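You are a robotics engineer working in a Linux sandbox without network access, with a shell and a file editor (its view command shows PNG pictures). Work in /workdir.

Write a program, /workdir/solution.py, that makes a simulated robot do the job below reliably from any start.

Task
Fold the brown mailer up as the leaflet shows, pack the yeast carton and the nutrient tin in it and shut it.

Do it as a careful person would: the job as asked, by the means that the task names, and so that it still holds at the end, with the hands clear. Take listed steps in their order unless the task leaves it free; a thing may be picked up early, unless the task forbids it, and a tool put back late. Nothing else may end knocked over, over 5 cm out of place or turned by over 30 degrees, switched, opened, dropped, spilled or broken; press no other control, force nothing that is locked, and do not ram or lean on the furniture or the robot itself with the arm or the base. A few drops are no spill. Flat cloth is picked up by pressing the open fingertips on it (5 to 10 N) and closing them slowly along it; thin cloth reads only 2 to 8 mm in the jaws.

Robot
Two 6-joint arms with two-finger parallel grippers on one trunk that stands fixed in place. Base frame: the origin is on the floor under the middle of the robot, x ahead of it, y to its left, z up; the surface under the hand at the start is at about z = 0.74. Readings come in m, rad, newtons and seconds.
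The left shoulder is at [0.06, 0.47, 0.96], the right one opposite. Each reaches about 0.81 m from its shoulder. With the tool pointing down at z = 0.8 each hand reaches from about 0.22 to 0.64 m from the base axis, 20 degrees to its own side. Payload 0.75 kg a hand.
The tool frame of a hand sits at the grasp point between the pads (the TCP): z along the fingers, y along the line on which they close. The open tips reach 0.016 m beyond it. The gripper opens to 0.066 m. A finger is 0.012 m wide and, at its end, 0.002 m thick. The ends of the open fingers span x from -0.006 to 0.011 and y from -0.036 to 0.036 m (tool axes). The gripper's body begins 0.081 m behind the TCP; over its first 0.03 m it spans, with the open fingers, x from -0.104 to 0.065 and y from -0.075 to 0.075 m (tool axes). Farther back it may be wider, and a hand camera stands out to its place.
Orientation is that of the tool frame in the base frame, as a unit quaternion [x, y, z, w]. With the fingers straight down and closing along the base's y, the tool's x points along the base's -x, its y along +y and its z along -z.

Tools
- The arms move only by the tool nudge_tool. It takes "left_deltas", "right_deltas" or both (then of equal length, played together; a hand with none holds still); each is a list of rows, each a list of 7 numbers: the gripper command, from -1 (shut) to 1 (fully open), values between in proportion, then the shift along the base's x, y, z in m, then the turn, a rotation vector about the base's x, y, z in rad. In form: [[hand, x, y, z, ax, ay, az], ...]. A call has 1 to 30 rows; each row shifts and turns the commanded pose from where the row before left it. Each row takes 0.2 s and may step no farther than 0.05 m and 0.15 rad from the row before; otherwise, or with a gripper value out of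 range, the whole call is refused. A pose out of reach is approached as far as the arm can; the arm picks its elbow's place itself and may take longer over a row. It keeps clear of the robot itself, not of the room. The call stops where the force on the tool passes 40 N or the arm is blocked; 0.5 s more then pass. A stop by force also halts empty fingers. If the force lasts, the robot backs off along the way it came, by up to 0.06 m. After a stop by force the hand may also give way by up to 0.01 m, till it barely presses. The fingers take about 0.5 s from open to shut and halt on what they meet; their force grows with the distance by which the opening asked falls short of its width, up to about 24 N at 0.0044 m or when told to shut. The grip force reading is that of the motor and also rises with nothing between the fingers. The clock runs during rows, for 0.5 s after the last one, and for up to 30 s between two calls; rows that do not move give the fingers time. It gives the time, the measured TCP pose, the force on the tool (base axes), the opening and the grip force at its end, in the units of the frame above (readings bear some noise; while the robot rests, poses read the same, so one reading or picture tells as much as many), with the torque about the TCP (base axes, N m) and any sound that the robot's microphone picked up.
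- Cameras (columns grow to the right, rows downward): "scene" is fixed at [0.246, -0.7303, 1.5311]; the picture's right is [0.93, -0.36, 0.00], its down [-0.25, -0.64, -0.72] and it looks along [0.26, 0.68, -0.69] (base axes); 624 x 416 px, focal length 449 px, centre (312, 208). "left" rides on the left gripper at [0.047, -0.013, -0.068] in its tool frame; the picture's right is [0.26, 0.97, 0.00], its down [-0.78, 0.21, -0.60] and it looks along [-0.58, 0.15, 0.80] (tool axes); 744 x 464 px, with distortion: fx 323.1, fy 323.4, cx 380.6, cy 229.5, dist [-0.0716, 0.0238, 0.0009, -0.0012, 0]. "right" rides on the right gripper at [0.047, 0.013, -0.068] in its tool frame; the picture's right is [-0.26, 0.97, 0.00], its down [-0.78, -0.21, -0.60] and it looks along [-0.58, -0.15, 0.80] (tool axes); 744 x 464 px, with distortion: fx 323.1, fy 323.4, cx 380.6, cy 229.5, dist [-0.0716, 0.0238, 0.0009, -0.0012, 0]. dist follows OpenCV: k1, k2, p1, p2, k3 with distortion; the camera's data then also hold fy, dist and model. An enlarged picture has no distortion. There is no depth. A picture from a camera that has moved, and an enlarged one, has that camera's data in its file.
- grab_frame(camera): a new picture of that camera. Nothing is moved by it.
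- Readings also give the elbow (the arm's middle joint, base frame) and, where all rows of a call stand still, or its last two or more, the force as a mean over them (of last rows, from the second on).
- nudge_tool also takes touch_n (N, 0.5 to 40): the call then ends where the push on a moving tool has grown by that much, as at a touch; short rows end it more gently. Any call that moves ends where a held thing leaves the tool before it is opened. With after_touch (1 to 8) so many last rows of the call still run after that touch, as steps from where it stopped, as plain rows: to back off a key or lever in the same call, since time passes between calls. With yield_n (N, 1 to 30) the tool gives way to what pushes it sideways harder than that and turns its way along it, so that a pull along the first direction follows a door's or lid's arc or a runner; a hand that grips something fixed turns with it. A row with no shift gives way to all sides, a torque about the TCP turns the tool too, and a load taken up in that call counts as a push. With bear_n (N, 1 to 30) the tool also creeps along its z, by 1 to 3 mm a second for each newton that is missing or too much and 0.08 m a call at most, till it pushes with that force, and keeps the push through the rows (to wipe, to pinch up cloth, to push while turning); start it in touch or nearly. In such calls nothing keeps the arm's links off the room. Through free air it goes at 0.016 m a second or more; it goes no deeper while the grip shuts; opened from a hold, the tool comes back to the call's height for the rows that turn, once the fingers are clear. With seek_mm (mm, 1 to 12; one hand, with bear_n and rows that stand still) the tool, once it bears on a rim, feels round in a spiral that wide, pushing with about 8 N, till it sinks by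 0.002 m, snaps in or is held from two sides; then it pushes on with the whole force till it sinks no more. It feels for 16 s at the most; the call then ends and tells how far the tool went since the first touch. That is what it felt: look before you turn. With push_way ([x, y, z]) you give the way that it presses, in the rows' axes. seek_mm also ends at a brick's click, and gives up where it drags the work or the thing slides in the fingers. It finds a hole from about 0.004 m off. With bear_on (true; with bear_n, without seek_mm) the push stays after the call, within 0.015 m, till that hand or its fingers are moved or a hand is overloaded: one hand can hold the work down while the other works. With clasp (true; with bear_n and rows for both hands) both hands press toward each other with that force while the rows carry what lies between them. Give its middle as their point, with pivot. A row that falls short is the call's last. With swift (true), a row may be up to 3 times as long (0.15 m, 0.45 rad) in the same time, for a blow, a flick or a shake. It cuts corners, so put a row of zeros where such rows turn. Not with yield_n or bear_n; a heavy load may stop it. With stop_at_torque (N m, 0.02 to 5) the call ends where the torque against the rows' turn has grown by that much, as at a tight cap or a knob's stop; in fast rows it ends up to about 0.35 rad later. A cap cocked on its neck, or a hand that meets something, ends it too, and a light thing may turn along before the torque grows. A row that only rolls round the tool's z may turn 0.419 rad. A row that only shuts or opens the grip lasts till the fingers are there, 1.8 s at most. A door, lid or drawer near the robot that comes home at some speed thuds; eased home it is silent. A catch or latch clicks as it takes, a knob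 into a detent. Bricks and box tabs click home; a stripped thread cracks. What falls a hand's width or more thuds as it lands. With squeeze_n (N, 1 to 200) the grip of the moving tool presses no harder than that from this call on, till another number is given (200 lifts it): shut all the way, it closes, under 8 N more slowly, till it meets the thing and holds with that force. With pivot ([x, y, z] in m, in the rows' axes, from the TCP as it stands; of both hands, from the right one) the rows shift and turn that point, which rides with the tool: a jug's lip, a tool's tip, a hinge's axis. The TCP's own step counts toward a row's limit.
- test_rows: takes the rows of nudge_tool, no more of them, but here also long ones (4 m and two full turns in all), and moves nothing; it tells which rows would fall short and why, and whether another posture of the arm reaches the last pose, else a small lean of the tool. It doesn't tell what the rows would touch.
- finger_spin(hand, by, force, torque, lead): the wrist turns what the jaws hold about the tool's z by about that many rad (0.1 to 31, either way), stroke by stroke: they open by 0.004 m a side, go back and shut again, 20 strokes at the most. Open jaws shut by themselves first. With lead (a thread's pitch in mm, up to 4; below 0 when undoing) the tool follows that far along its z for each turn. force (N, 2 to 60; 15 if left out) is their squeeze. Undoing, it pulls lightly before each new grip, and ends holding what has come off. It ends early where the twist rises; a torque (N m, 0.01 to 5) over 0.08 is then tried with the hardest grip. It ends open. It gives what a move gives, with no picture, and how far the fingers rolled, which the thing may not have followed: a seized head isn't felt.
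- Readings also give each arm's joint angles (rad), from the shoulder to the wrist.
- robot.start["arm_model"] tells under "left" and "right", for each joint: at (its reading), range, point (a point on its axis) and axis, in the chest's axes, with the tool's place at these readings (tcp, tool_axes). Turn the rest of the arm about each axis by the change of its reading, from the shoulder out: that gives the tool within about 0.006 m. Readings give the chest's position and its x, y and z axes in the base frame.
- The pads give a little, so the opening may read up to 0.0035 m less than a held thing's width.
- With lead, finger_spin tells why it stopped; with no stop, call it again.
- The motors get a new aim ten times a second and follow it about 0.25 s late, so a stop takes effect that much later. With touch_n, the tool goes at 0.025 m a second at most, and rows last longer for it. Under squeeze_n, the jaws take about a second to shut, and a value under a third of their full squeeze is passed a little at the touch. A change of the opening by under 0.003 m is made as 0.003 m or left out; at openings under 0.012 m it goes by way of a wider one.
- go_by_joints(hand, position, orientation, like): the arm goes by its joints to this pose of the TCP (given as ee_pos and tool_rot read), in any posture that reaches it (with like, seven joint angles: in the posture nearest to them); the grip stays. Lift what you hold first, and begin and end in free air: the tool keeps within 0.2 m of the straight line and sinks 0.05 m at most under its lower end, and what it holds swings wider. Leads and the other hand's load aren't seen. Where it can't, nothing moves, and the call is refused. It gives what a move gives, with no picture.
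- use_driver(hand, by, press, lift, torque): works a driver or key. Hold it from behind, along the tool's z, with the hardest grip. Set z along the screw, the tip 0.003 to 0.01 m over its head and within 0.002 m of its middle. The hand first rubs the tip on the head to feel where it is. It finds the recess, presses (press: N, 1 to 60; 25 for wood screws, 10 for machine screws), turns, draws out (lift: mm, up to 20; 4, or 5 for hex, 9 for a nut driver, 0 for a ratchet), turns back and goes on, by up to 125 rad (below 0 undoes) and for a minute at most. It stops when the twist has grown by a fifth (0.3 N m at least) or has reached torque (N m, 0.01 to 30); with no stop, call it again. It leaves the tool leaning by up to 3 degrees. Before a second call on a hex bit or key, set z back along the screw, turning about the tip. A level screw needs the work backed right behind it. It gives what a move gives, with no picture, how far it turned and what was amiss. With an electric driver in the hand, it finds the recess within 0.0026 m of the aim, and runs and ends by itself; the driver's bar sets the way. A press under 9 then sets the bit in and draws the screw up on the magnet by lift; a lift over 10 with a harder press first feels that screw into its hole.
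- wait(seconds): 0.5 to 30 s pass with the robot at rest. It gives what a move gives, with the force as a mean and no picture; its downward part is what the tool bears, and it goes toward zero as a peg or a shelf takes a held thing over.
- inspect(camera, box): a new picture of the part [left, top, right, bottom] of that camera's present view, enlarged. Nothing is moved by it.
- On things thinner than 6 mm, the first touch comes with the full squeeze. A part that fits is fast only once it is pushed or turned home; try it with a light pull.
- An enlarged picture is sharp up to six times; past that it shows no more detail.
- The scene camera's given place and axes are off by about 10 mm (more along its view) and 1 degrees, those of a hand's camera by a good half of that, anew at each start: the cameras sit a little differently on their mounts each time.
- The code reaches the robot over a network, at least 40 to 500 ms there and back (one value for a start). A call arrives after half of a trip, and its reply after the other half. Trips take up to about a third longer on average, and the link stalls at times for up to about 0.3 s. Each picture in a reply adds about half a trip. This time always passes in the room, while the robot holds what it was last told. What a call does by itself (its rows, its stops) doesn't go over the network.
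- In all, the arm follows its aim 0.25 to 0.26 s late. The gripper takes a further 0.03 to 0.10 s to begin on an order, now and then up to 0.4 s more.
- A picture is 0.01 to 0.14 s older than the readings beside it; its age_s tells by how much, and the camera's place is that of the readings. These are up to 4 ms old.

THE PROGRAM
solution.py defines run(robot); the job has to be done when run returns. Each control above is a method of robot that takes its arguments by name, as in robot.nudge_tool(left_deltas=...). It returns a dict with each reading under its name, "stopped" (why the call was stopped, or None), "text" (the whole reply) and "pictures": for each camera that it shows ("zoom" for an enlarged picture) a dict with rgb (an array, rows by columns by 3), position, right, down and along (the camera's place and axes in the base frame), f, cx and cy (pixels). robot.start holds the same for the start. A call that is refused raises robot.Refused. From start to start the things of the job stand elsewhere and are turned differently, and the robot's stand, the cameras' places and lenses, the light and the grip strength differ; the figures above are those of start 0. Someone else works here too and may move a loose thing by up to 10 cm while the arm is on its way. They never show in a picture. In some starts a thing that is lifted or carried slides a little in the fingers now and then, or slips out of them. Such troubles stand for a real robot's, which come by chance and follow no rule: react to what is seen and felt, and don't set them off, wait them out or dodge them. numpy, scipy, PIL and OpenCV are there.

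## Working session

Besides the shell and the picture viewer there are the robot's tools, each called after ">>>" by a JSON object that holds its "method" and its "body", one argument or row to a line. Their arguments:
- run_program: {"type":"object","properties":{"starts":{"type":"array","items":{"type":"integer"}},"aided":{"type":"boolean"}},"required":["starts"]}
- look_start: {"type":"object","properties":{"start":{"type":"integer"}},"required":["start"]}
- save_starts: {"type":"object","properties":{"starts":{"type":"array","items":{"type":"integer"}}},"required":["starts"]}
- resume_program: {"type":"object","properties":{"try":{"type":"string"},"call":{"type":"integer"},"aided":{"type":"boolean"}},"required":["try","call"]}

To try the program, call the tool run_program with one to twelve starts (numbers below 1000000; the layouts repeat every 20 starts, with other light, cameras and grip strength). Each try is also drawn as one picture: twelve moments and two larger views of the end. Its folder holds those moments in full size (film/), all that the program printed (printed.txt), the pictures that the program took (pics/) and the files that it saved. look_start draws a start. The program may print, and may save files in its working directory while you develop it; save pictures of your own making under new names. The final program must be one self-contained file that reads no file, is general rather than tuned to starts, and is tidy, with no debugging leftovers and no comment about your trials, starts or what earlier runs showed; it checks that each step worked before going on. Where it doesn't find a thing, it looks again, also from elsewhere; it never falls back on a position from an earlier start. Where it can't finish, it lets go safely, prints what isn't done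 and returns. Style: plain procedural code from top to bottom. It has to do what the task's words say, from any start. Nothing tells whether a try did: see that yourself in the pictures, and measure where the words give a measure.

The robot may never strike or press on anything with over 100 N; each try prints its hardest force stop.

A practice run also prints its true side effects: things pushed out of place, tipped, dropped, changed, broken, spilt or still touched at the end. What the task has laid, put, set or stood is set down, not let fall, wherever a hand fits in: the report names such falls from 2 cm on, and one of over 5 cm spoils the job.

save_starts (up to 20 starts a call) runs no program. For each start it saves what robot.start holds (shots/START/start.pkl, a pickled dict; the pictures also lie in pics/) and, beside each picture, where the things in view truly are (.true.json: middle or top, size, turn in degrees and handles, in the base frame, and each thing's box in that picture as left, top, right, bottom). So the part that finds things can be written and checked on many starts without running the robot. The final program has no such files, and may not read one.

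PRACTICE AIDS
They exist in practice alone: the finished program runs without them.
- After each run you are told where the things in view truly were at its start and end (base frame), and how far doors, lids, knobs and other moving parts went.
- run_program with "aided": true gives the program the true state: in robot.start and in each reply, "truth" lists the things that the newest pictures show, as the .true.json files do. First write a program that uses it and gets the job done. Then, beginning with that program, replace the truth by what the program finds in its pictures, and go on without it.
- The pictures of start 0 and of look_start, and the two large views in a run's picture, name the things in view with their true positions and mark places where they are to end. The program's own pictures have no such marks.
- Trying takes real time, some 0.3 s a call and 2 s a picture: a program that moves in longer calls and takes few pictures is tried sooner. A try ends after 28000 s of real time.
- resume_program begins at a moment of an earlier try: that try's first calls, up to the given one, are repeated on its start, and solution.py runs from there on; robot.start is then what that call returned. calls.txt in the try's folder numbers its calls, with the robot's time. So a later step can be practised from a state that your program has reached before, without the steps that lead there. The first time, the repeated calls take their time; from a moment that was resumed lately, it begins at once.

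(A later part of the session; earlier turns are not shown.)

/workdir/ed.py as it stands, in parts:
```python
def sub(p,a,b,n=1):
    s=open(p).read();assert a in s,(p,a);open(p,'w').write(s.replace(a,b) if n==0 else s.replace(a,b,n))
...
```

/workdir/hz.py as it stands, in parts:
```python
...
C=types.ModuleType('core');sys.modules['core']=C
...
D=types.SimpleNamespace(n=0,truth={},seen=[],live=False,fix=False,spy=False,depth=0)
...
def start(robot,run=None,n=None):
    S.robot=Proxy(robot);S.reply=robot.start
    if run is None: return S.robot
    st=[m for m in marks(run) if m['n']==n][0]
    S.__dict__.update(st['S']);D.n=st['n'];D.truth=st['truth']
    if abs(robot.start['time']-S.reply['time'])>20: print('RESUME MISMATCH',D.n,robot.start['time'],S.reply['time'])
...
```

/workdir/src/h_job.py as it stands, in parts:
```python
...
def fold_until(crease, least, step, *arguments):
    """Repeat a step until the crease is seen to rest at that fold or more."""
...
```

```bash
cd /workdir && sed -n 231,400p src/e_fold.py && cat src/f_lid.py
```

```text
    """Turn the back wall, which the right hand holds by its ear."""
    ear, *grip = BACK_GRIP
    move("right", *[dict(pinching(ear, {"back": wall, ear: fold}, *grip), step=0.004, load=pressing(4))
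                    for wall, fold in np.linspace((S.fold["back"], S.fold[ear]), (angle, 75), 5)], rest=1)
    S.fold.update({"back": angle, ear: 75})


def against(panel, folds, at, R):
    """Where the tip of the shut fingers is when they touch the panel's outer face, with the tip over the point at."""
    axes, t = panel_pose(panel, folds)
    skin = SKIN @ R.T @ axes + np.r_[at, 0]
    over = panel_at(skin) == NAMES.index(panel)
    return axes @ np.r_[at, -skin[over, 2].max(initial=0) - BOARD / 2] + t, axes[:, 2]


def push(hand, panel, at, R, top, force):
    """Fold a flap further with the shut fingers, hold it there to set, and ease it back."""
    def posed(angle, clear=0.0):
        p, inward = against(panel, {panel: angle}, at, R)
        return dict(p=p - clear * inward, R=R, gap=0, load=pushing(force * inward * (clear == 0)), fold={panel: angle})

    beside = backed(posed(S.fold[panel], 0.009), 0.04)
    arrive(hand, dict(beside, p=beside["p"] + 0.06 * UP), beside, within=0.003)
    glance(hand, {PANELS[panel].parent: 3, panel: 8})
    arrive(hand, dict(posed(S.fold[panel], 0.009), step=0.02), within=0.002)
    work(hand, *map(posed, np.linspace(S.fold[panel], top, 18)), rest=18)
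    back = [posed(angle, 0.006) for angle in np.linspace(top, 0.55 * top, 8)]
    free = backed(back[-1], 0.04, step=0.02)
    work(hand, *back, free, dict(p=free["p"] + 0.06 * UP))
    S.fold[panel] = sprung(0.94 * top)


def side_pose(hand, v, z, lean, gap):
    """The pose with the pad of the finger on the hand's own side ending at (v, z), the hand leant to that side."""
    s = SIDE[hand]
    middle = spot(-0.032, s * (v - cos(lean) * gap / 2), z + sin(lean) * gap / 2)
    return dict(p=middle, R=box_axes() @ attitude(0, (0, -s * lean)) @ turn((0, np.radians(-10 * (hand == "right")), 0)), gap=gap)


def side_folds(hand, wall, slope, bow):
    """A side's folds, from the outer wall's angle, the inner wall's slope and the fold of its own crease."""
    return {hand + " outer": wall, hand + " top": slope - wall - bow, hand + " inner": bow}


def side_point(hand, folds, v):
    """Where a point of the inner wall's underside is, as (v, z) on the hand's own side."""
    R, t = panel_pose(hand + " inner", folds)
    return ((R @ (0, SIDE[hand] * v, -BOARD / 2) + t - spot(0, 0)) @ box_axes() * (0, SIDE[hand], 1))[1:]


def at_tab(hand, folds, lean, under, gap, clear=0.0, force=(0, 0)):
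    """The pose with the outer finger's pad on the tab's edge, its tip under past it, pushing with force (inward, up)."""
    toe = side_point(hand, folds, 0.2218) - under * np.array([sin(lean), cos(lean)]) + (clear, 0)
    return dict(side_pose(hand, *toe, lean, gap), fold=folds, load=pushing(box_axes() @ (0, -SIDE[hand] * force[0], force[1])))


def pry_side(hand):
    """Bite on the tab of the flat inner wall and lift it by friction, so that it rests off the table."""
    beside = at_tab(hand, {}, 12, 0, OPEN, 0.004)
    arrive(hand, backed(beside, 0.09), backed(beside, 0.04), within=0.003)
    glance(hand)
    beside = at_tab(hand, {}, 12, 0, OPEN, 0.004)
    arrive(hand, backed(beside, 0.007, step=0.015), within=0.0015)
    move(hand, dict(beside, step=0.003), at_tab(hand, {}, 12, 0, OPEN, 0.004, (0, -4)), rest=1, squeeze_n=4)
    work(hand, dict(at_tab(hand, {}, 12, 0, OPEN, 0.004, (4, 0)), gap=0.034), rest=8)
    keys = between([(0, 0, 0, 12, 0.058), (34, 4, 15, 14, 0.056), (49, 4, 16, 20, 0.045), (66, 4, 14, 32, 0.04)], 2)
    for part in np.array_split(keys, 2):
        work(hand, *[dict(at_tab(hand, side_folds(hand, wall, slope, bow), lean, 0, gap, force=(3, 1)), gap=0.034, step=0.005)
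                     for slope, wall, bow, lean, gap in part], rest=1)
    move(hand, {}, rest=10)
    move(hand, dict(gap=OPEN), squeeze_n=200)
    move(hand, dict(backed(at_tab(hand, side_folds(hand, 0, 35, 5), 20, 0, OPEN, 0.006), 0.03), step=0.01))
    S.fold.update(side_folds(hand, 3, 13, 0))


def raise_side(hand):
    """Sweep the inner wall up, pinch it, and draw the outer wall upright by it."""
    outer, top, inner = (f"{hand} {name}" for name in ("outer", "top", "inner"))
    arrive(hand, backed(at_tab(hand, {}, 15, 0, OPEN, 0.006), 0.04), within=0.003)
    glance(hand, {top: 12})
    if side_point(hand, {}, 0.2218)[1] < 0.003:
        raise Unfinished("the side fell back flat")
    wall, bow, slope = S.fold[outer], S.fold[inner], S.fold[outer] + S.fold[top] + S.fold[inner]

    def posed(slope, lean, under, gap, wall=wall, **more):
        return at_tab(hand, side_folds(hand, wall, slope, bow), lean, under, gap, **more)

    under = np.clip(side_point(hand, {}, 0.2218)[1] - 0.002, 0, 0.016)
    beside = posed(slope, 15, under, OPEN, clear=0.006)
    arrive(hand, backed(beside, under + 0.008, step=0.015), within=0.002)
    move(hand, dict(beside, step=0.004))
    work(hand, *[posed(*key, force=(1.5, 0.5)) for key in between([(slope, 15, under, OPEN), (max(slope, 48) + 1, 20, 0.018, 0.045), (max(slope, 68) + 2, 20, 0.026, 0.016)], 3)], rest=1)
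    move(hand, dict(posed(70, 20, 0.026, BOARD), gap=0), rest=4)
    if S.reply[hand + "_finger_gap"] < 0.0008:
        raise Unfinished("the inner wall was missed")
    work(hand, *[dict(posed(70 + angle * 0.18, 20 - angle * 0.18, 0.026, BOARD, angle, force=(1.5 * sin(angle), 1.5 * cos(angle))), gap=0)
                 for angle in np.linspace(wall, 80, 18)], rest=8)
    move(hand, *[dict(posed(slope, 90 - slope, 0.026, BOARD, angle), gap=0) for angle, slope in np.linspace((80, 84), (44, 70), 6)])
    move(hand, dict(gap=0.03), rest=3)
    move(hand, backed(S.arm[hand].goal, 0.045, step=0.015))
    S.fold.update(side_folds(hand, 35, 58, 10))


def leading(hand, v, z, lean, gap):
    """The pose over a side wall with the tip of the finger inside the tray at (v, z)."""
    s = SIDE[hand]
    middle = spot(-0.018, s * (v + cos(lean) * gap / 2), z - sin(lean) * gap / 2)
    return dict(p=middle, R=grip_pose(s * (2.5 * max(lean - 18, 0) - 180), (0, -s * lean)) @ turn((0, np.radians(10), 0)), gap=gap)


def lead_through(hand, *keys):
    work(hand, *[dict(leading(hand, *key), step=0.006, fold=side_folds(hand, a, a + b + c, c)) for *key, a, b, c in keys])


def swing_side(hand):
    """Push the side upright with one finger and tip the inner wall over the ears."""
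    def behind(wall):
        return *side_point(hand, {hand + " outer": wall}, 0.2218) + (-0.003, -0.018), 3, OPEN

    wall, top, bow = (S.fold[f"{hand} {name}"] for name in ("outer", "top", "inner"))
    if wall + top + bow < 100:
        first = leading(hand, *np.add(behind(wall), (0.02, 0, 0, 0)))
        keys = [(*behind(angle), angle, top, bow) for angle in np.linspace(wall, 65, 3)]
        keys += [(0.072, 0.103, 13, OPEN, 90, 20, 10), (0.053, 0.087, 16, OPEN, 90, 45, 18)]
    else:  # the inner wall already hangs inward: straddle the ridge instead
        first = leading(hand, 0.102, 0.090, 24, 0.052)
        keys = [(0.099, 0.063, 24, 0.052, 49, 45, 78), (0.075, 0.070, 24, 0.052, 63, 35, 71), (0.052, 0.070, 18, 0.054, 85, 35, 71)]
    arrive(hand, lifted(first, 0.06, R=grip_pose(-SIDE[hand] * 90)), lifted(first, 0.06), first, within=0.003)
    lead_through(hand, *keys)


def lower_side(hand):
    """Lead the inner wall down into the tray, while the other finger goes down outside the outer wall."""
    S.fold.update(side_folds(hand, 50, 160, 64))
    lead_through(hand, (0.044, 0.070, 18, OPEN, 90, 64, 20), (0.040, 0.053, 15, 0.058, 90, 83, 20), (0.045, 0.032, 8, 0.051, 90, 93, 35),
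                 (0.056, 0.020, 3, 0.042, 90, 93, 52), (0.066, 0.014, 0, 0.033, 90, 93, 68))
    settle(hand, within=0.003)


def seat_side(hand):
    """Close the jaws until the tabs stand over their slots, stroke the inner wall down until they click, and press the ridge home."""
    def jaws(z, gap, force=0):
        return dict(leading(hand, 0.0898, z, 0, 0), gap=gap, load=pushing(box_axes() @ (0, -2 * SIDE[hand], -force)), step=0.002)

    S.heard = ""
    for gap, squeeze in ((0.0095, 10), (0.0085, 8), (0.0102, 13)):
        move(hand, dict(jaws(0.0175, gap), fold=side_folds(hand, 90, 270, 100)), rest=4)
        spy(hand)
        move(hand, jaws(0.013, gap), rest=3)
        spy(hand)
        move(hand, dict(gap=0), rest=6, squeeze_n=squeeze)
        move(hand, jaws(0.009, 0, 12), {}, {}, jaws(0.011, 0))
        spy(hand)
        if "click" in S.heard:
            break
        move(hand, dict(gap=0.018), {}, jaws(0.017, 0.018), rest=3, squeeze_n=200)
    move(hand, dict(gap=0.04, load=NO_LOAD), rest=2, squeeze_n=200)
    ridge = leading(hand, 0.0868, 0.064, 0, 0)
    move(hand, dict(leading(hand, 0.069, 0.085, 0, 0.04), step=0.015), dict(gap=0), rest=2)
    arrive(hand, lifted(ridge, 0.008), within=0.002)
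    with suppress(Unfinished):
        move(hand, dict(ridge, step=0.004), dict(load=pressing(21)), rest=3)
    if S.heard.count("click") >= 2:
        S.fold.update(side_folds(hand, 90, 270, 87), **{"front": 89, "back": 88, hand + " front ear": 90, hand + " back ear": 90})
    move(hand, dict(load=NO_LOAD), lifted(ridge, 0.04), dict(p=spot(-0.04, SIDE[hand] * 0.17, 0.15)), dict(R=grip_pose(-SIDE[hand] * 90)))


def fold_wing(hand, top=160):
    """Pinch a wing and turn it square to the lid, then push it on with the outer finger, so that it rests square."""
    s, wing = SIDE[hand], hand + " wing"
    grip = (0.193, s * 0.118), 180 + s * 25, -s
    pinch(hand, wing, *grip, {"lid": 4})
    lid = S.fold["lid"]
    move(hand, *[pinching(wing, {wing: angle, "lid": slant}, *grip) for angle, slant in np.linspace((S.fold[wing], lid), (92, max(lid, 9)), 16)])
    R = S.arm[hand].goal["R"]

    def pushed(angle, gap=0.04):
        folds = {wing: angle, "lid": lid + 12 * min(0, cos(angle))}
        axes, t = panel_pose(wing, folds)
        inward = box_axes() @ (0.006 * min(0, cos(angle)), -s * gap / 2, 0)
        return dict(p=axes @ np.r_[grip[0], -BOARD / 2] + t + inward, R=R, gap=gap, fold=folds)

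    move(hand, dict(gap=0.012), pushed(92))
    work(hand, *map(pushed, np.linspace(92, top, 12)), rest=18)
    work(hand, *map(pushed, np.linspace(top, 75, 9)))
    free = backed(S.arm[hand].goal, 0.05, step=0.02)
    move(hand, free, dict(p=free["p"] + box_axes() @ (-0.03, s * 0.06, 0.03)))
    S.fold.update({wing: sprung(top), "lid": lid})


def crease_tuck(hand):
    """Pinch the tuck flap and turn it square to the lid."""
    grip = (0.2544, SIDE[hand] * 0.02), 180, -SIDE[hand]
    pinch(hand, "tuck", *grip, {"lid": 4})
    lid = S.fold["lid"]
    work(hand, *[dict(pinching("tuck", {"tuck": angle, "lid": lid - 0.03 * angle}, *grip), load=pressing(2)) for angle in np.linspace(0, 88, 20)], rest=15)
    work(hand, *[pinching("tuck", {"tuck": angle}, *grip) for angle in np.linspace(88, 42, 8)])
    unpinch(hand, 0.05)
    S.fold.update(tuck=42, lid=lid)


def hold_ridge(hand):
    """Press the tray on the table from outside: one fingertip on top of a side wall, the other against its face."""
    s = SIDE[hand]
    down = dict(p=spot(-0.025, s * 0.0895, 0.0605), R=grip_pose(0, (0, -s * 45)), gap=0.011)
    beside = down["p"] + box_axes() @ (0, s * 0.012, 0.004)
    move(hand, backed(dict(down, p=beside), 0.07), rest=2)
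    check_unmoved(hand)
    arrive(hand, dict(p=beside, step=0.02))
    move(hand, dict(p=down["p"] + 0.004 * UP, step=0.004), dict(down, step=0.003), dict(load=pressing(16)))


def straddling(hand, lid, tuck, lean, force):
    """The pose with the front fingertip on the tuck flap, pushing toward the lid's crease, and the other one at the lid."""
    folds = {"lid": lid, "tuck": tuck}
    (axes, t), (lid_axes, lid_t) = panel_pose("tuck", folds), panel_pose("lid", folds)
    R, across = grip_pose(-SIDE[hand] * 90, (lean, 0)), box_axes() @ (cos(lean), 0, sin(lean))
    front = axes @ (np.interp(lid, (30, 66), (0.2814, 0.2774)), SIDE[hand] * 0.02, -BOARD / 2) + t
    strut = lid_axes @ (0.1228, SIDE[hand] * 0.02, 0) + lid_t - front
    gap = ((lid_t - front) @ lid_axes[:, 2] - BOARD / 2) / (across @ lid_axes[:, 2]) + np.interp(lid, (10, 24), (0.012, 0.001))
    load = pushing(force * strut / np.linalg.norm(strut), -across * gap / 2) + pushing(np.interp(lid, (20, 30), (0, 1.5)) * lid_axes[:, 2], across * gap / 2)
    return dict(p=front + across * gap / 2, R=R, gap=gap, fold=folds, load=load)


def shut_lid(hand):
    """One fingertip folds the tuck flap and leads it inside the front wall, the other pushes the lid down after it."""
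    def on_lid(lid, lean, gap, force=0):
        axes, t = panel_pose("lid", {"lid": lid})
        p = axes @ (0.205, SIDE[hand] * 0.02, -BOARD / 2) + t - box_axes() @ (cos(lean), 0, sin(lean)) * gap / 2
        return dict(p=p, R=grip_pose(-SIDE[hand] * 90, (lean, 0)), gap=gap, load=pressing(force), fold={"lid": lid, "tuck": 90 + (90 - lid) * 0.4})

    lid, tuck = S.fold["lid"], S.fold["tuck"]
    first = straddling(hand, lid, tuck - 6, 10, 0)
    arrive(hand, backed(first, 0.045), backed(first, 0.004), within=0.0015)
    keys = np.array([(0, lid, tuck - 6, 10, 0), (3, lid, tuck + 10, 8, 3), (12, lid + 2, 80, 4, 4), (20, max(lid + 4, 22), 100, 0, 4),
                     (30, 44, 110, 6, 3), (35, 54, 114, 14, 3), (39, 62, 115, 19, 3), (43, 69, 113, 22, 3), (44, 70, 112, 22, 3)])
    trail = np.zeros(3)
    for leg in (keys[:5], keys[4:6], keys[5:7], keys[6:8], keys[7:]):
        poses = [straddling(hand, *key[1:]) for key in between(leg, 1)[1:]]
        work(hand, *[dict(pose, p=pose["p"] + trail) for pose in poses], rest=1)
        trail = np.clip(trail + 0.7 * (poses[-1]["p"] - true_pose(hand)[0]), -0.01, 0.01)
    work(hand, dict(on_lid(73, 20, 0.064, 2), step=0.005), *[on_lid(angle, 12, OPEN, 3) for angle in np.linspace(77, 91, 6)], on_lid(91, 12, OPEN, 6), rest=15)
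    let_go(hand)
    S.fold.update(lid=90, tuck=90)
```

```bash
cd /workdir && cat src/g_goods.py src/h_job.py && cat hz.py st.py sm.sh
```

```text
# ---------------------------------------------------------------- the goods

# Each one's hand, shape, width between the jaws, berth (u, v) in the tray and a place on the table clear of the folding.
GOODS = {
    "yeast carton": SimpleNamespace(
        hand="left", shape=box_corners((-0.0425, 0.0425), (-0.025, 0.025), (0, 0.018)), width=0.05, berth=(0.004, 0.032), aside=(0.37, 0.455)),
    "nutrient tin": SimpleNamespace(
        hand="right", shape=np.array([(x, y, z) for x, y in arc(0, 0, 0.026, 0, 345, 24) for z in (0, 0.019)]), width=0.052,
        berth=(0.004, -0.031), aside=(0.32, -0.33))}
COMPASS = np.array(arc(0, 0, 1, 0, 345, 24))
PACKING_LEAN = 19  # keeps the hand off the standing lid


def colour_mask(view, name):
    rgb = cv2.blur(np.float32(view.rgb), (3, 3)) + 6
    r, g, b = np.moveaxis(rgb / np.median((rgb / rgb[..., 1:2])[view.card == 0], 0), -1, 0)
    mask = (g > 1.22 * r) & (g > 1.15 * b) if name == "yeast carton" else (r > 1.6 * g) & (g - b < 0.22 * (r - g))
    return cv2.morphologyEx(mask.astype(np.uint8), cv2.MORPH_CLOSE, np.ones((3, 3)))


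def patches_in(view, name):
    """The patches of the thing's colour on the table, largest first: their pixels, place and the size of a pixel there."""
    count, labels, sizes, middles = cv2.connectedComponentsWithStats(colour_mask(view, name))
    patches = []
    for label in 1 + np.argsort(-sizes[1:, cv2.CC_STAT_AREA])[:8]:
        ray = rays_through(view, middles[label])[0]
        depth = (TABLE + 0.012 - view.origin[2]) / ray[2]
        (x, y, _), scale = view.origin + depth * ray, depth / view.K[0, 0]
        if depth > 0 and 0.1 < x < 0.75 and abs(y) < 0.57 and sizes[label, cv2.CC_STAT_AREA] * scale ** 2 > 0.0002:
            patches.append(SimpleNamespace(points=np.argwhere(labels == label)[:, ::-1], at=(x, y), scale=scale))
    return patches


def good_in(view, name):
    """The place (x, y, turn) at which the thing's shape fits a patch of its colour, or None."""
    def misses(x):
        corners = pixels(view, GOODS[name].shape @ turn(UP * x[2]).T + (x[0], x[1], TABLE))
        return ((corners @ COMPASS.T).max(0) - np.sum(rim * COMPASS, 1))[free] * patch.scale

    for patch in patches_in(view, name):
        rim = patch.points[np.argmax(patch.points @ COMPASS.T, 0)]
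        free = pick(view.hidden, rim + 3 * COMPASS, outside=1) == 0
        if free.sum() > 14:
            fit = min((least_squares(misses, np.r_[patch.at, yaw], x_scale=(1, 1, 20), max_nfev=30) for yaw in (0, 1, 2)), key=lambda fit: fit.cost)
            if np.mean(fit.fun ** 2) < 0.0025 ** 2:
                return fit.x
    return None


def grasping(x, y, heading, lean):
    return dict(p=np.array([x, y, TABLE + 0.006]), R=turn(UP * np.radians(heading)) @ attitude(0, (-lean, 0)))


def packing(u, v):
    return grasping(*spot(u, v)[:2], 180 + np.degrees(S.place[2]), PACKING_LEAN)


def look_at(hand, x, y, distance):
    """A view of a place on the table; into the folded tray it is taken from straight above."""
    u, v, _ = (np.array([x, y, TABLE]) - spot(0, 0)) @ box_axes()
    if S.fold["left inner"] > 80 and abs(u) < 0.07 and abs(v) < 0.09:
        above = backed(packing(0, np.clip(v, -0.035, 0.035)), 0.13, gap=OPEN)
        move(hand, backed(packing(-0.02, SIDE[hand] * 0.12), 0.18, gap=OPEN), above, rest=4)
        view = look(hand)
        move(hand, backed(packing(-0.02, SIDE[hand] * 0.12), 0.18), overlooking(hand))
        return view
    bearing = np.interp(x, (0.36, 0.46), (80, 30))
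    move(hand, viewing(hand, np.array([np.clip(x, 0.3, 0.5), y, TABLE]), -SIDE[hand] * bearing, distance), rest=4)
    return look(hand)


def find_good(name):
    """Look where the thing was seen last, then over the mailer and along its side of the table, following any glimpse of its colour."""
    hand = GOODS[name].hand
    s = SIDE[hand]
    likely = [S.goods[name][:2]] if name in S.goods else [patch.at for patch in patches_in(look("scene"), name)[:1]]
    for x, y in likely + [(0.4, 0.32 * s), S.place[:2], (0.28, 0.42 * s), (0.5, 0.2 * s), (0.33, 0.08 + 0.2 * s)]:
        for distance in (0.34, 0.38):
            view = look_at(hand, x, y, distance)
            seen, patches = good_in(view, name), patches_in(view, name)
            if seen is not None:
                S.goods[name] = seen
                return
            if not patches:
                break
            x, y = patches[0].at
    raise Unfinished(f"the {name} was not found")


def leeway(hand, pose):
    """How well a pose keeps off the joints' limits, the arm's full stretch and the robot's stand; 1 is ample."""
    arm = S.arm[hand]
    try:
        q = posture(arm, pose["p"], pose["R"])
    except Unfinished:
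        return -1
    body = np.vstack(hand_hulls(OPEN)[:3]) @ pose["R"].T + pose["p"]
    return min(4 * min(*(q - arm.limits[:, 0]), *(arm.limits[:, 1] - q), q[2] - 0.35, q[4] - 0.15), 40 * (body[:, 0].min() - 0.172), 1)


def choose_grasp(name):
    """Heading and lean with which to take the thing; the lean for packing and a hand turned from the leaflet come first."""
    hand, (x, y, yaw) = GOODS[name].hand, S.goods[name]
    headings = np.degrees(yaw) + np.array([0, 180]) if name == "yeast carton" else (150, 90, 0)
    return max(((heading, lean) for lean in (PACKING_LEAN, 0, 30) for heading in headings), key=lambda way: leeway(hand, grasping(x, y, *way)))


def take(name):
    """Grip the thing gently, after a last look from just above it. Returns the hand's lean."""
    hand = GOODS[name].hand
    heading, lean = choose_grasp(name)
    near = backed(grasping(*S.goods[name][:2], heading, lean), 0.09, gap=OPEN)
    arrive(hand, lifted(near, 0.08), near, within=0.003)
    seen = good_in(look(hand), name)
    if seen is None or np.linalg.norm(seen[:2] - S.goods[name][:2]) > 0.03:
        raise Unfinished(f"the {name} is not where it was")
    if name == "yeast carton":
        heading += (np.degrees(seen[2]) - heading + 90) % 180 - 90
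    grasp = grasping(*seen[:2], heading, lean)
    arrive(hand, backed(grasp, 0.025), within=0.0015)
    arrive(hand, dict(grasp, step=0.008), within=0.0015)
    move(hand, dict(gap=0), rest=8, squeeze_n=6)
    return lean


def carry(name, *stops):
    hand = GOODS[name].hand
    for stop in stops:
        if abs(S.reply[hand + "_finger_gap"] - GOODS[name].width) > 0.012:
            raise Unfinished(f"the {name} is not in the hand")
        move(hand, stop, step=0.02, rest=1, carrying=True)
        S.goods[name][:2] = S.arm[hand].goal["p"][:2]


def put_down(name, pose):
    hand = GOODS[name].hand
    carry(name, lifted(pose, 0.012))
    settle(hand, within=0.002)
    carry(name, dict(pose, step=0.003), dict(load=pressing(2)))
    move(hand, dict(gap=GOODS[name].width + 0.006, load=NO_LOAD), rest=4)
    move(hand, backed(pose, 0.03, step=0.01), backed(pose, 0.13), squeeze_n=200)


def put_aside(name, lean):
    hand = GOODS[name].hand
    carry(name, lifted(S.arm[hand].goal, 0.012, step=0.004))
    put_down(name, grasping(*GOODS[name].aside, -SIDE[hand] * 90, lean))


def move_aside(name):
    put_aside(name, take(name))


def put_in_tray(name):
    """Carry the thing low to the tray's side, and only there lift it over the wall.
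    What can't be taken with the lean for packing is first set down where it can."""
    hand, (u, v), lean = GOODS[name].hand, GOODS[name].berth, take(name)
    if lean != PACKING_LEAN:
        return put_aside(name, lean)
    beside, over, berth = packing(u, SIDE[hand] * 0.22), packing(u - 0.012, v), packing(u, v)
    carry(name, lifted(S.arm[hand].goal, 0.015, step=0.004), lifted(beside, 0.015), lifted(beside, 0.082), lifted(over, 0.082))
    settle(hand, within=0.002)
    put_down(name, lifted(berth, BOARD))


def lies_in_tray(name):
    """Whether the thing lies on the tray's floor, clear of where the lid's wings and tuck flap go."""
    x, y, yaw = S.goods[name]
    u, v, _ = ((GOODS[name].shape @ turn(UP * yaw).T + (x, y, TABLE) - spot(0, 0)) @ box_axes()).T
    return u.min() > -0.051 and u.max() < 0.063 and np.abs(v).max() < 0.078


# ---------------------------------------------------------------- the job

def get_ready():
    """Calibrate the arms on the flat blank, put aside what lies in the way and slide the blank within reach."""
    S.place, S.fold, S.goods = NEAR_PLACE, dict.fromkeys(NAMES[1:], 0.0), {}
    for hand in HANDS:
        set_up_arm(hand)
    for hand in HANDS:
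        take_post(hand, overlooking(hand, 60))
    calibrate_arms()
    for name in GOODS:
        clear_away(name)
    bring(NEAR_PLACE)
    calibrate_arms()


def clear_away(name):
    for _ in range(6):
        find_good(name)
        if abs(S.goods[name][1] - 0.1) > 0.335:
            return
        attempt(move_aside, name)
    raise Unfinished(f"the {name} lies in the way")


def fold_until(crease, least, step, *arguments):
    """Repeat a step until the crease is seen to rest at that fold or more."""
    side = crease.split()[0]
    watched = [side + " outer", side + " top"] if crease.endswith(("outer", "inner")) else [crease]
    for _ in range(5):
        if S.fold[crease] >= least:
            return
        attempt(step, *arguments)
        examine(*watched)
    if S.fold[crease] < least:
        raise Unfinished(f"the {crease} panel would not stay folded")


def break_back():
    bring(NEAR_PLACE)
    hold("right", 0, 0.01, 90, (0, 25))
    pry("left", "back", "left wing", (0.2260, 0.105), (-0.944, -0.33), 90, 8, 58)
    let_go("right")


def break_front():
    bring(FAR_PLACE)
    hold("right", -0.04, -0.074, 0, (0, 32), 0)
    lever("left")
    let_go("right")


def raise_front():
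    bring(FAR_PLACE)
    hold("right", 0, -0.19, -90, (0, 15))
    sweep("left", "front", "front", (-0.1217, -0.025), 90, 3, 156, (0, -15))
    let_go("right")


def raise_back():
    bring(FAR_PLACE)
    hold("right", 0, -0.19, -90, (0, 15))
    sweep("left", "back", "left wing", (0.2260, 0.105), 90, 1, 150, (18, 10), 0.02)
    let_go("right")


def fold_ear(hand, wall, place):
    s, ear = SIDE[hand], f"{hand} {wall} ear"
    bring(place)
    hold(OTHER[hand], 0, -s * 0.135, s * 90, (0, s * 20), 0.05)
    if wall == "front":
        twist(hand, ear, (-0.0995, s * 0.132), s * 12, -s, 150)
    else:
        if S.fold[ear] < 40:
            push(hand, ear, (0.081, s * 0.136), grip_pose(-s * 90, (0, -s * 44)), 92, 2)
        push(hand, ear, (0.082, s * 0.136), grip_pose(-s * 90, (25, 14 * (hand == "right"))), 150, 1)
    let_go(OTHER[hand])


def lift_side(hand):
    bring(MID_PLACE)
    hold_front(OTHER[hand])
    if side_point(hand, {}, 0.2218)[1] < 0.01:
        pry_side(hand)
    raise_side(hand)
    unpinch(OTHER[hand])


def lock_side(hand):
    """The first side needs the back wall held: leaning back while the side passes the lid's wing,
    upright while the ridge closes over the ear, and eased off the inner wall's edge while the tabs drop in."""
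    bring(MID_PLACE)
    if hand == "left":
        pinch("right", *BACK_GRIP, {"back": 1})
    else:
        hold_front("left")
    for back, stage in ((84, swing_side), (90, lower_side), (85, seat_side)):
        if hand == "left":
            set_back(back)
        stage(hand)
    unpinch(OTHER[hand])


def fold_tray():
    fold_until("back", 18, break_back)
    fold_until("front", 11, break_front)
    fold_until("front", 78, raise_front)
    fold_until("back", 66, raise_back)
    for hand, wall, place in (("left", "back", NEAR_PLACE), ("right", "back", LEFT_PLACE), ("right", "front", MID_PLACE), ("left", "front", MID_PLACE)):
        fold_until(f"{hand} {wall} ear", 65, fold_ear, hand, wall, place)
    for hand in HANDS:
        fold_until(hand + " outer", 28, lift_side, hand)
        fold_until(hand + " inner", 80, lock_side, hand)
    bring(MID_PLACE)


def pack(name):
    for _ in range(7):
        find_good(name)
        if lies_in_tray(name):
            return
        attempt(put_in_tray, name)
        examine()
    raise Unfinished(f"the {name} does not lie in the tray")


def square_wing(hand):
    hold_ridge(OTHER[hand])
    fold_wing(hand)
    let_go(OTHER[hand])


def square_tuck():
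    hold_ridge("right")
    crease_tuck("left")
    let_go("right")


def lower_lid():
    hold_ridge("right")
    shut_lid("left")
    let_go("right")


def close_mailer():
    for hand in ("right", "left"):
        fold_until(hand + " wing", 85, square_wing, hand)
    fold_until("tuck", 30, square_tuck)
    fold_until("lid", 86, lower_lid)


def run(robot):
    S.robot, S.reply = robot, robot.start
    open_steps = ["folding the mailer", *(f"packing the {name}" for name in GOODS), "shutting the lid"]
    try:
        get_ready()
        fold_tray()
        open_steps.pop(0)
        for name in GOODS:
            pack(name)
            open_steps.pop(0)
        close_mailer()
        print("The mailer is folded, packed and shut.")
    except (Unfinished, robot.Refused) as trouble:
        withdraw()
        print(f"Not done: {', '.join(open_steps)} ({trouble}).")
"""dev harness: loads src/*.py as one module, counts calls, keeps truth, logs to dbg.txt, snapshots state before each step"""
import os
for k in('OMP_NUM_THREADS','OPENBLAS_NUM_THREADS'): os.environ.setdefault(k,'1')
import glob, pickle, copy, types, sys, numpy as np, cv2, time, traceback
cv2.setNumThreads(1)
np.set_printoptions(precision=1,suppress=True,linewidth=170)
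C=types.ModuleType('core');sys.modules['core']=C
for f in sorted(glob.glob('/workdir/src/*.py')): exec(compile(open(f).read(),f,'exec'),C.__dict__)
globals().update({k:v for k,v in C.__dict__.items() if not k.startswith('__') and k!='run'})
D=types.SimpleNamespace(n=0,truth={},seen=[],live=False,fix=False,spy=False,depth=0)
def log(*a):
    if D.live: print('#%d'%D.n,*a,file=open('dbg.txt','a'))
def dump(f,x):
    if D.live: pickle.dump(x,open(f,'ab'))
def loads(f):
    with open(f,'rb') as h:
        while 1:
            try: yield pickle.load(h)
            except EOFError: return
def slim(r): return {k:v for k,v in r.items() if k not in('pictures','truth','text')}
class Proxy:
    def __init__(s,r): s.r=r;s.start=r.start;s.Refused=r.Refused;upd(r.start);D.live=True
    def __getattr__(s,k):
        def f(**kw):
            try: r=getattr(s.r,k)(**kw)
            except s.r.Refused as e: D.n+=1;log('REFUSED',k,str(e)[:200]);raise
            D.n+=1;upd(r)
            if r.get('stopped'): log('STOP',r['stopped'][:150])
            for l in r['text'].split('\n'):
                if any(w in l.lower() for w in('sound','click','thud','short','heard','out of reach')): log('TXT',l[:200])
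            if k=='nudge_tool': dump('log.pk',(D.n,{h:dict(goal=a.goal,told=a.told,sag=a.sag,way=a.way,q=a.q,offset=a.offset) for h,a in S.arm.items()},slim(r),[h for h in HANDS if h+'_deltas' in kw],S.place))
            return r
        return f
def upd(r):
    if r.get('truth'):
        for t in r['truth']: D.truth[t['name'].replace('brown mailer ','')]=dict(t,n=D.n)
        D.seen=[t['name'].replace('brown mailer ','') for t in r['truth']]
_mv=C.make_view
def _make_view(camera,picture):
    if D.live:
        os.makedirs('im',exist_ok=True);cv2.imwrite('im/%d.jpg'%D.n,picture['rgb'][...,::-1],[1,96,cv2.IMWRITE_JPEG_SAMPLING_FACTOR,0x111111])
        dump('views.pk',(D.n,camera,dict(picture,rgb=None),slim(S.reply),(S.arm,S.place,S.fold),D.truth,[f.name for f in traceback.extract_stack() if '/src/' in f.filename]))
    return _mv(camera,picture)
C.make_view=_make_view
def folder(run): return glob.glob('/workdir/runs/%03d_start%s'%(int(str(run).split('.')[0]),(str(run).split('.')+['*'])[1]))[0]
def marks(run): return list(loads(folder(run)+'/marks.pk'))
def start(robot,run=None,n=None):
    S.robot=Proxy(robot);S.reply=robot.start
    if run is None: return S.robot
    st=[m for m in marks(run) if m['n']==n][0]
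    S.__dict__.update(st['S']);D.n=st['n'];D.truth=st['truth']
    if abs(robot.start['time']-S.reply['time'])>20: print('RESUME MISMATCH',D.n,robot.start['time'],S.reply['time'])
def mark(label):
    st={k:v for k,v in S.__dict__.items() if k!='robot'};st['reply']=slim(S.reply);st['heard']=''
    dump('marks.pk',dict(S=st,n=D.n,truth=D.truth,label=label));log('==',label,'t=%d'%S.reply['time'])
TN={'front':'front wall','back':'back wall','lid':'lid','tuck':'tuck flap'}
for h in HANDS: TN.update({h+' front ear':h+' front ear',h+' back ear':h+' back ear',h+' wing':h+' lid wing',h+' outer':h+' outer wall',h+' top':h+' wall top',h+' inner':h+' inner wall'})
SH={n:{'front':'F','back':'B','lid':'Lid','tuck':'Tk'}.get(n,''.join(w[0] for w in n.split())) for n in TN}
def tplace(T=None):
    m=(T or D.truth)['brown mailer'];return np.array([m['centre'][0],m['centre'][1],np.radians(m['yaw']+90)])
def tfold(T=None):
    T=T or D.truth;return {n:T[t]['now'] if t in T else 0 for n,t in TN.items()}
def mm(p): return '(%s)'%','.join('%.0f'%x for x in np.array(p)*[1000,1000,57.3])
def angs():
    "true folds that changed since last told"
    if 'brown mailer' not in D.truth: return ''
    f=tfold();old=getattr(D,'old',None) or dict.fromkeys(f,0);ch=[n for n in f if abs(f[n]-old[n])>2.5];D.old={n:f[n] if n in ch else old[n] for n in f};m=D.truth['brown mailer']
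    return ' '.join('%s=%.0f'%(SH[n],f[n]) for n in ch)+' @'+mm(tplace())+(' tilt%s'%m['tilt'] if m['tilt'] else '')
def local(p): return (p-spot(0,0))@box_axes()
def hand_str(h): return h[0]+str((local(true_pose(h)[0])*1000).round().astype(int)).replace('  ',' ')+'g%.0f/%.0f'%(S.reply[h+'_finger_gap']*1000,S.reply[h+'_finger_force'])
def overlay(view,place=None,fold=None,reach=3):
    im=view.rgb[...,::-1].astype('u1').copy();poses=panel_poses(S.place if place is None else place,fold or S.fold)
    im[view.hidden>0,0]=110
    for p in outline_in(view,poses)[2]: cv2.circle(im,(int(p[0]*16),int(p[1]*16)),14,(0,0,255),-1,cv2.LINE_AA,4)
    for p in match_edges(view,poses,reach).at: cv2.circle(im,(int(p[0]*16),int(p[1]*16)),14,(0,255,0),-1,cv2.LINE_AA,4)
    return im
def load_views(run,want=lambda n,stack:True):
    "yields (n, view, truth, stack) with S set as it was"
    d=folder(run)
    for n,camera,picture,reply,(arm,place,fold),T,stack in loads(d+'/views.pk'):
        if want(n,stack):
            S.reply,S.arm,S.place,S.fold=reply,arm,place,fold
            yield n,_mv(camera,dict(picture,rgb=cv2.imread(d+'/im/%d.jpg'%n)[...,::-1])),T,stack
def sheet(ims,cols=3,w=500,out='/workdir/v/s1.png'):
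    ims=[cv2.resize(i,(w,int(w*0.624)),interpolation=cv2.INTER_AREA) for i in ims];ims+=[ims[0]*0]*(-len(ims)%cols)
    cv2.imwrite(out,np.vstack([np.hstack(ims[i:i+cols]) for i in range(0,len(ims),cols)]))
def wrap(name,before=None,after=None):
    f=getattr(C,name,None)
    if not f: return
    def g(*a,**k):
        if before: before(*a)
        try: r=f(*a,**k)
        except Unfinished as e:
            if not getattr(e,'told',0): e.told=1;log('UNFINISHED',e,' '.join(x.name+':%d'%x.lineno for x in traceback.extract_tb(e.__traceback__) if '/src/' in x.filename),*map(hand_str,HANDS))
            raise
        if after: after(r,*a)
        return r
    setattr(C,name,g);globals()[name]=g
STEPS='calibrate_arms clear_away break_back break_front raise_front raise_back fold_ear lift_side lock_side pack square_wing square_tuck lower_lid'.split()
def _spy(h):
    if D.live and D.spy: C.look(h);C.look('scene');log('   spy',hand_str(h),angs())
C.spy=_spy
def instrument():
    for k in STEPS: wrap(k,lambda *a,k=k:mark(' '.join([k]+[x for x in a if isinstance(x,str)])))
    wrap('seat_side',lambda h:mark('seat '+h))
    wrap('fit_mailer',None,lambda r,*a:setattr(D,'fit',r))
    def est(names): return ' '.join('%s=%.0f'%(SH[n],D.fit.fold[n]) for n in names)+' n%d/%.2f'%(D.fit.count,D.fit.share)+(' e'+mm(D.fit.place-tplace()) if D.truth else mm(D.fit.place))
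    def exam(r,*names):
        log('EXAM',est(dict.fromkeys(names+('front','back','lid'))),'| true',angs())
        if D.truth:
            bad=[n for n,a in tfold().items() if abs(a-S.fold[n])>10 and D.truth.get(TN[n],{}).get('n',0)>=D.n-1]
            if bad: log('MISS',*['%s=%.0f(%.0f)'%(SH[n],S.fold[n],tfold()[n]) for n in bad])
            if D.fix: S.fold.update({n:tfold()[n] for n in bad})
    wrap('examine',None,exam)
    wrap('glance',lambda *a:setattr(D,'was',S.place),lambda r,h,loose={}:log(' glance',est(loose),'d'+mm(S.place-D.was),'|',angs()))
    wrap('fit_arms',None,lambda r,*a:log('CAL',r,*[(S.arm[h].offset*1000).round().astype(int) for h in HANDS],mm(S.place-tplace()) if D.truth else ''))
    def good(r,view,name):
        t=D.truth.get(name);log(' good',name[-6:],view.camera,None if r is None else mm(r),t and ('true',mm([*t['centre'][:2],np.radians(t['yaw'])]),t['foot_top_z'][0],t['tilt']))
    wrap('good_in',None,good)
    wrap('take',None,lambda r,name:log(' took',r,hand_str(GOODS[name].hand)))
    wrap('withdraw',lambda:log('WITHDRAW'))
    wrap('man_posts',lambda:any(a.adrift for a in S.arm.values()) and log('posts'))
    def spy(r,h,*a):
        if D.spy and len(a)>3: C.look(h);log('  ',[f.name+':%d'%f.lineno for f in traceback.extract_stack() if '/src/' in f.filename][-1],hand_str(h),angs())
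    wrap('work',None,spy);wrap('move',None,spy)
def guarded(f):
    def run(robot):
        if robot: instrument()
        try: f(robot)
        except Unfinished as e: print('UNFINISHED',e)
        except Exception: log(traceback.format_exc());print(traceback.format_exc()[-400:])
        if robot: mark('end')
    return run
"st.py RUN: one line per start with the steps taken and troubles"
import sys,glob,re
AB=dict(calibrate_arms='cal',clear_away='clr',break_back='bB',break_front='bF',raise_front='rF',raise_back='rB',fold_ear='e',lift_side='lift',lock_side='lock',square_wing='w',square_tuck='tk',lower_lid='lid')
for d in sorted(glob.glob('/workdir/runs/%03d_*'%int(sys.argv[1]))):
    o=[]
    for l in open(d+'/dbg.txt'):
        w=l.split()
        if len(w)>2 and w[1]=='==': o.append(AB.get(w[2],w[2])+''.join(x[0].upper() for x in w[3:-1])+(w[0] if len(sys.argv)>2 else ''))
        elif len(w)>1 and w[1] in('UNFINISHED','REFUSED','Traceback'): o.append('[%s %s]'%(w[0],re.sub(r' l\[.*','',' '.join(w[2:]))[-45:]))
        elif len(w)>1 and w[1]=='STOP': o.append('STOP'+w[0])
    print(d.split('start')[1],' '.join(o))
#!/bin/bash
# sm.sh RUN START [from-pattern [to-pattern]] : compact log
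sed -n "/${3:-.}/,/${4:-== end}/p" runs/$(printf %03d $1)_start$2/dbg.txt | sed -E "s/ e\([^)]*\)//; s/ +/ /g; s/ d\(-?0,-?0,-?0\)//; s/\| true/|/" | cut -c1-${W:-150}
```

```bash
cd /workdir && cat ed.py && cat > /tmp/e.py <<'E'
from ed import *
sub(J,'for _ in range(5):\n        if S.fold[crease] >= least','for _ in range(7):\n        if S.fold[crease] >= least')
sub(J,'fold_until(hand + " wing", 85,','fold_until(hand + " wing", 72,')
E
python3 - < /tmp/e.py; cat > solution.py <<'E'
import sys; sys.path.insert(0,'/workdir')
from hz import *
@guarded
def run(robot):
    D.spy=True
    C.run(start(robot))
E
cp solution.py batch_stub.py; nproc
```

```text
def sub(p,a,b,n=1):
    s=open(p).read();assert a in s,(p,a);open(p,'w').write(s.replace(a,b) if n==0 else s.replace(a,b,n))
def cut(p,a,b,new):
    s=open(p).read();i=s.index(a);j=s.index(b,i) if b else len(s);open(p,'w').write(s[:i]+new+s[j:])
import glob
A,B,V,P,F,L,G,J=sorted(glob.glob('/workdir/src/*.py'))
2
```

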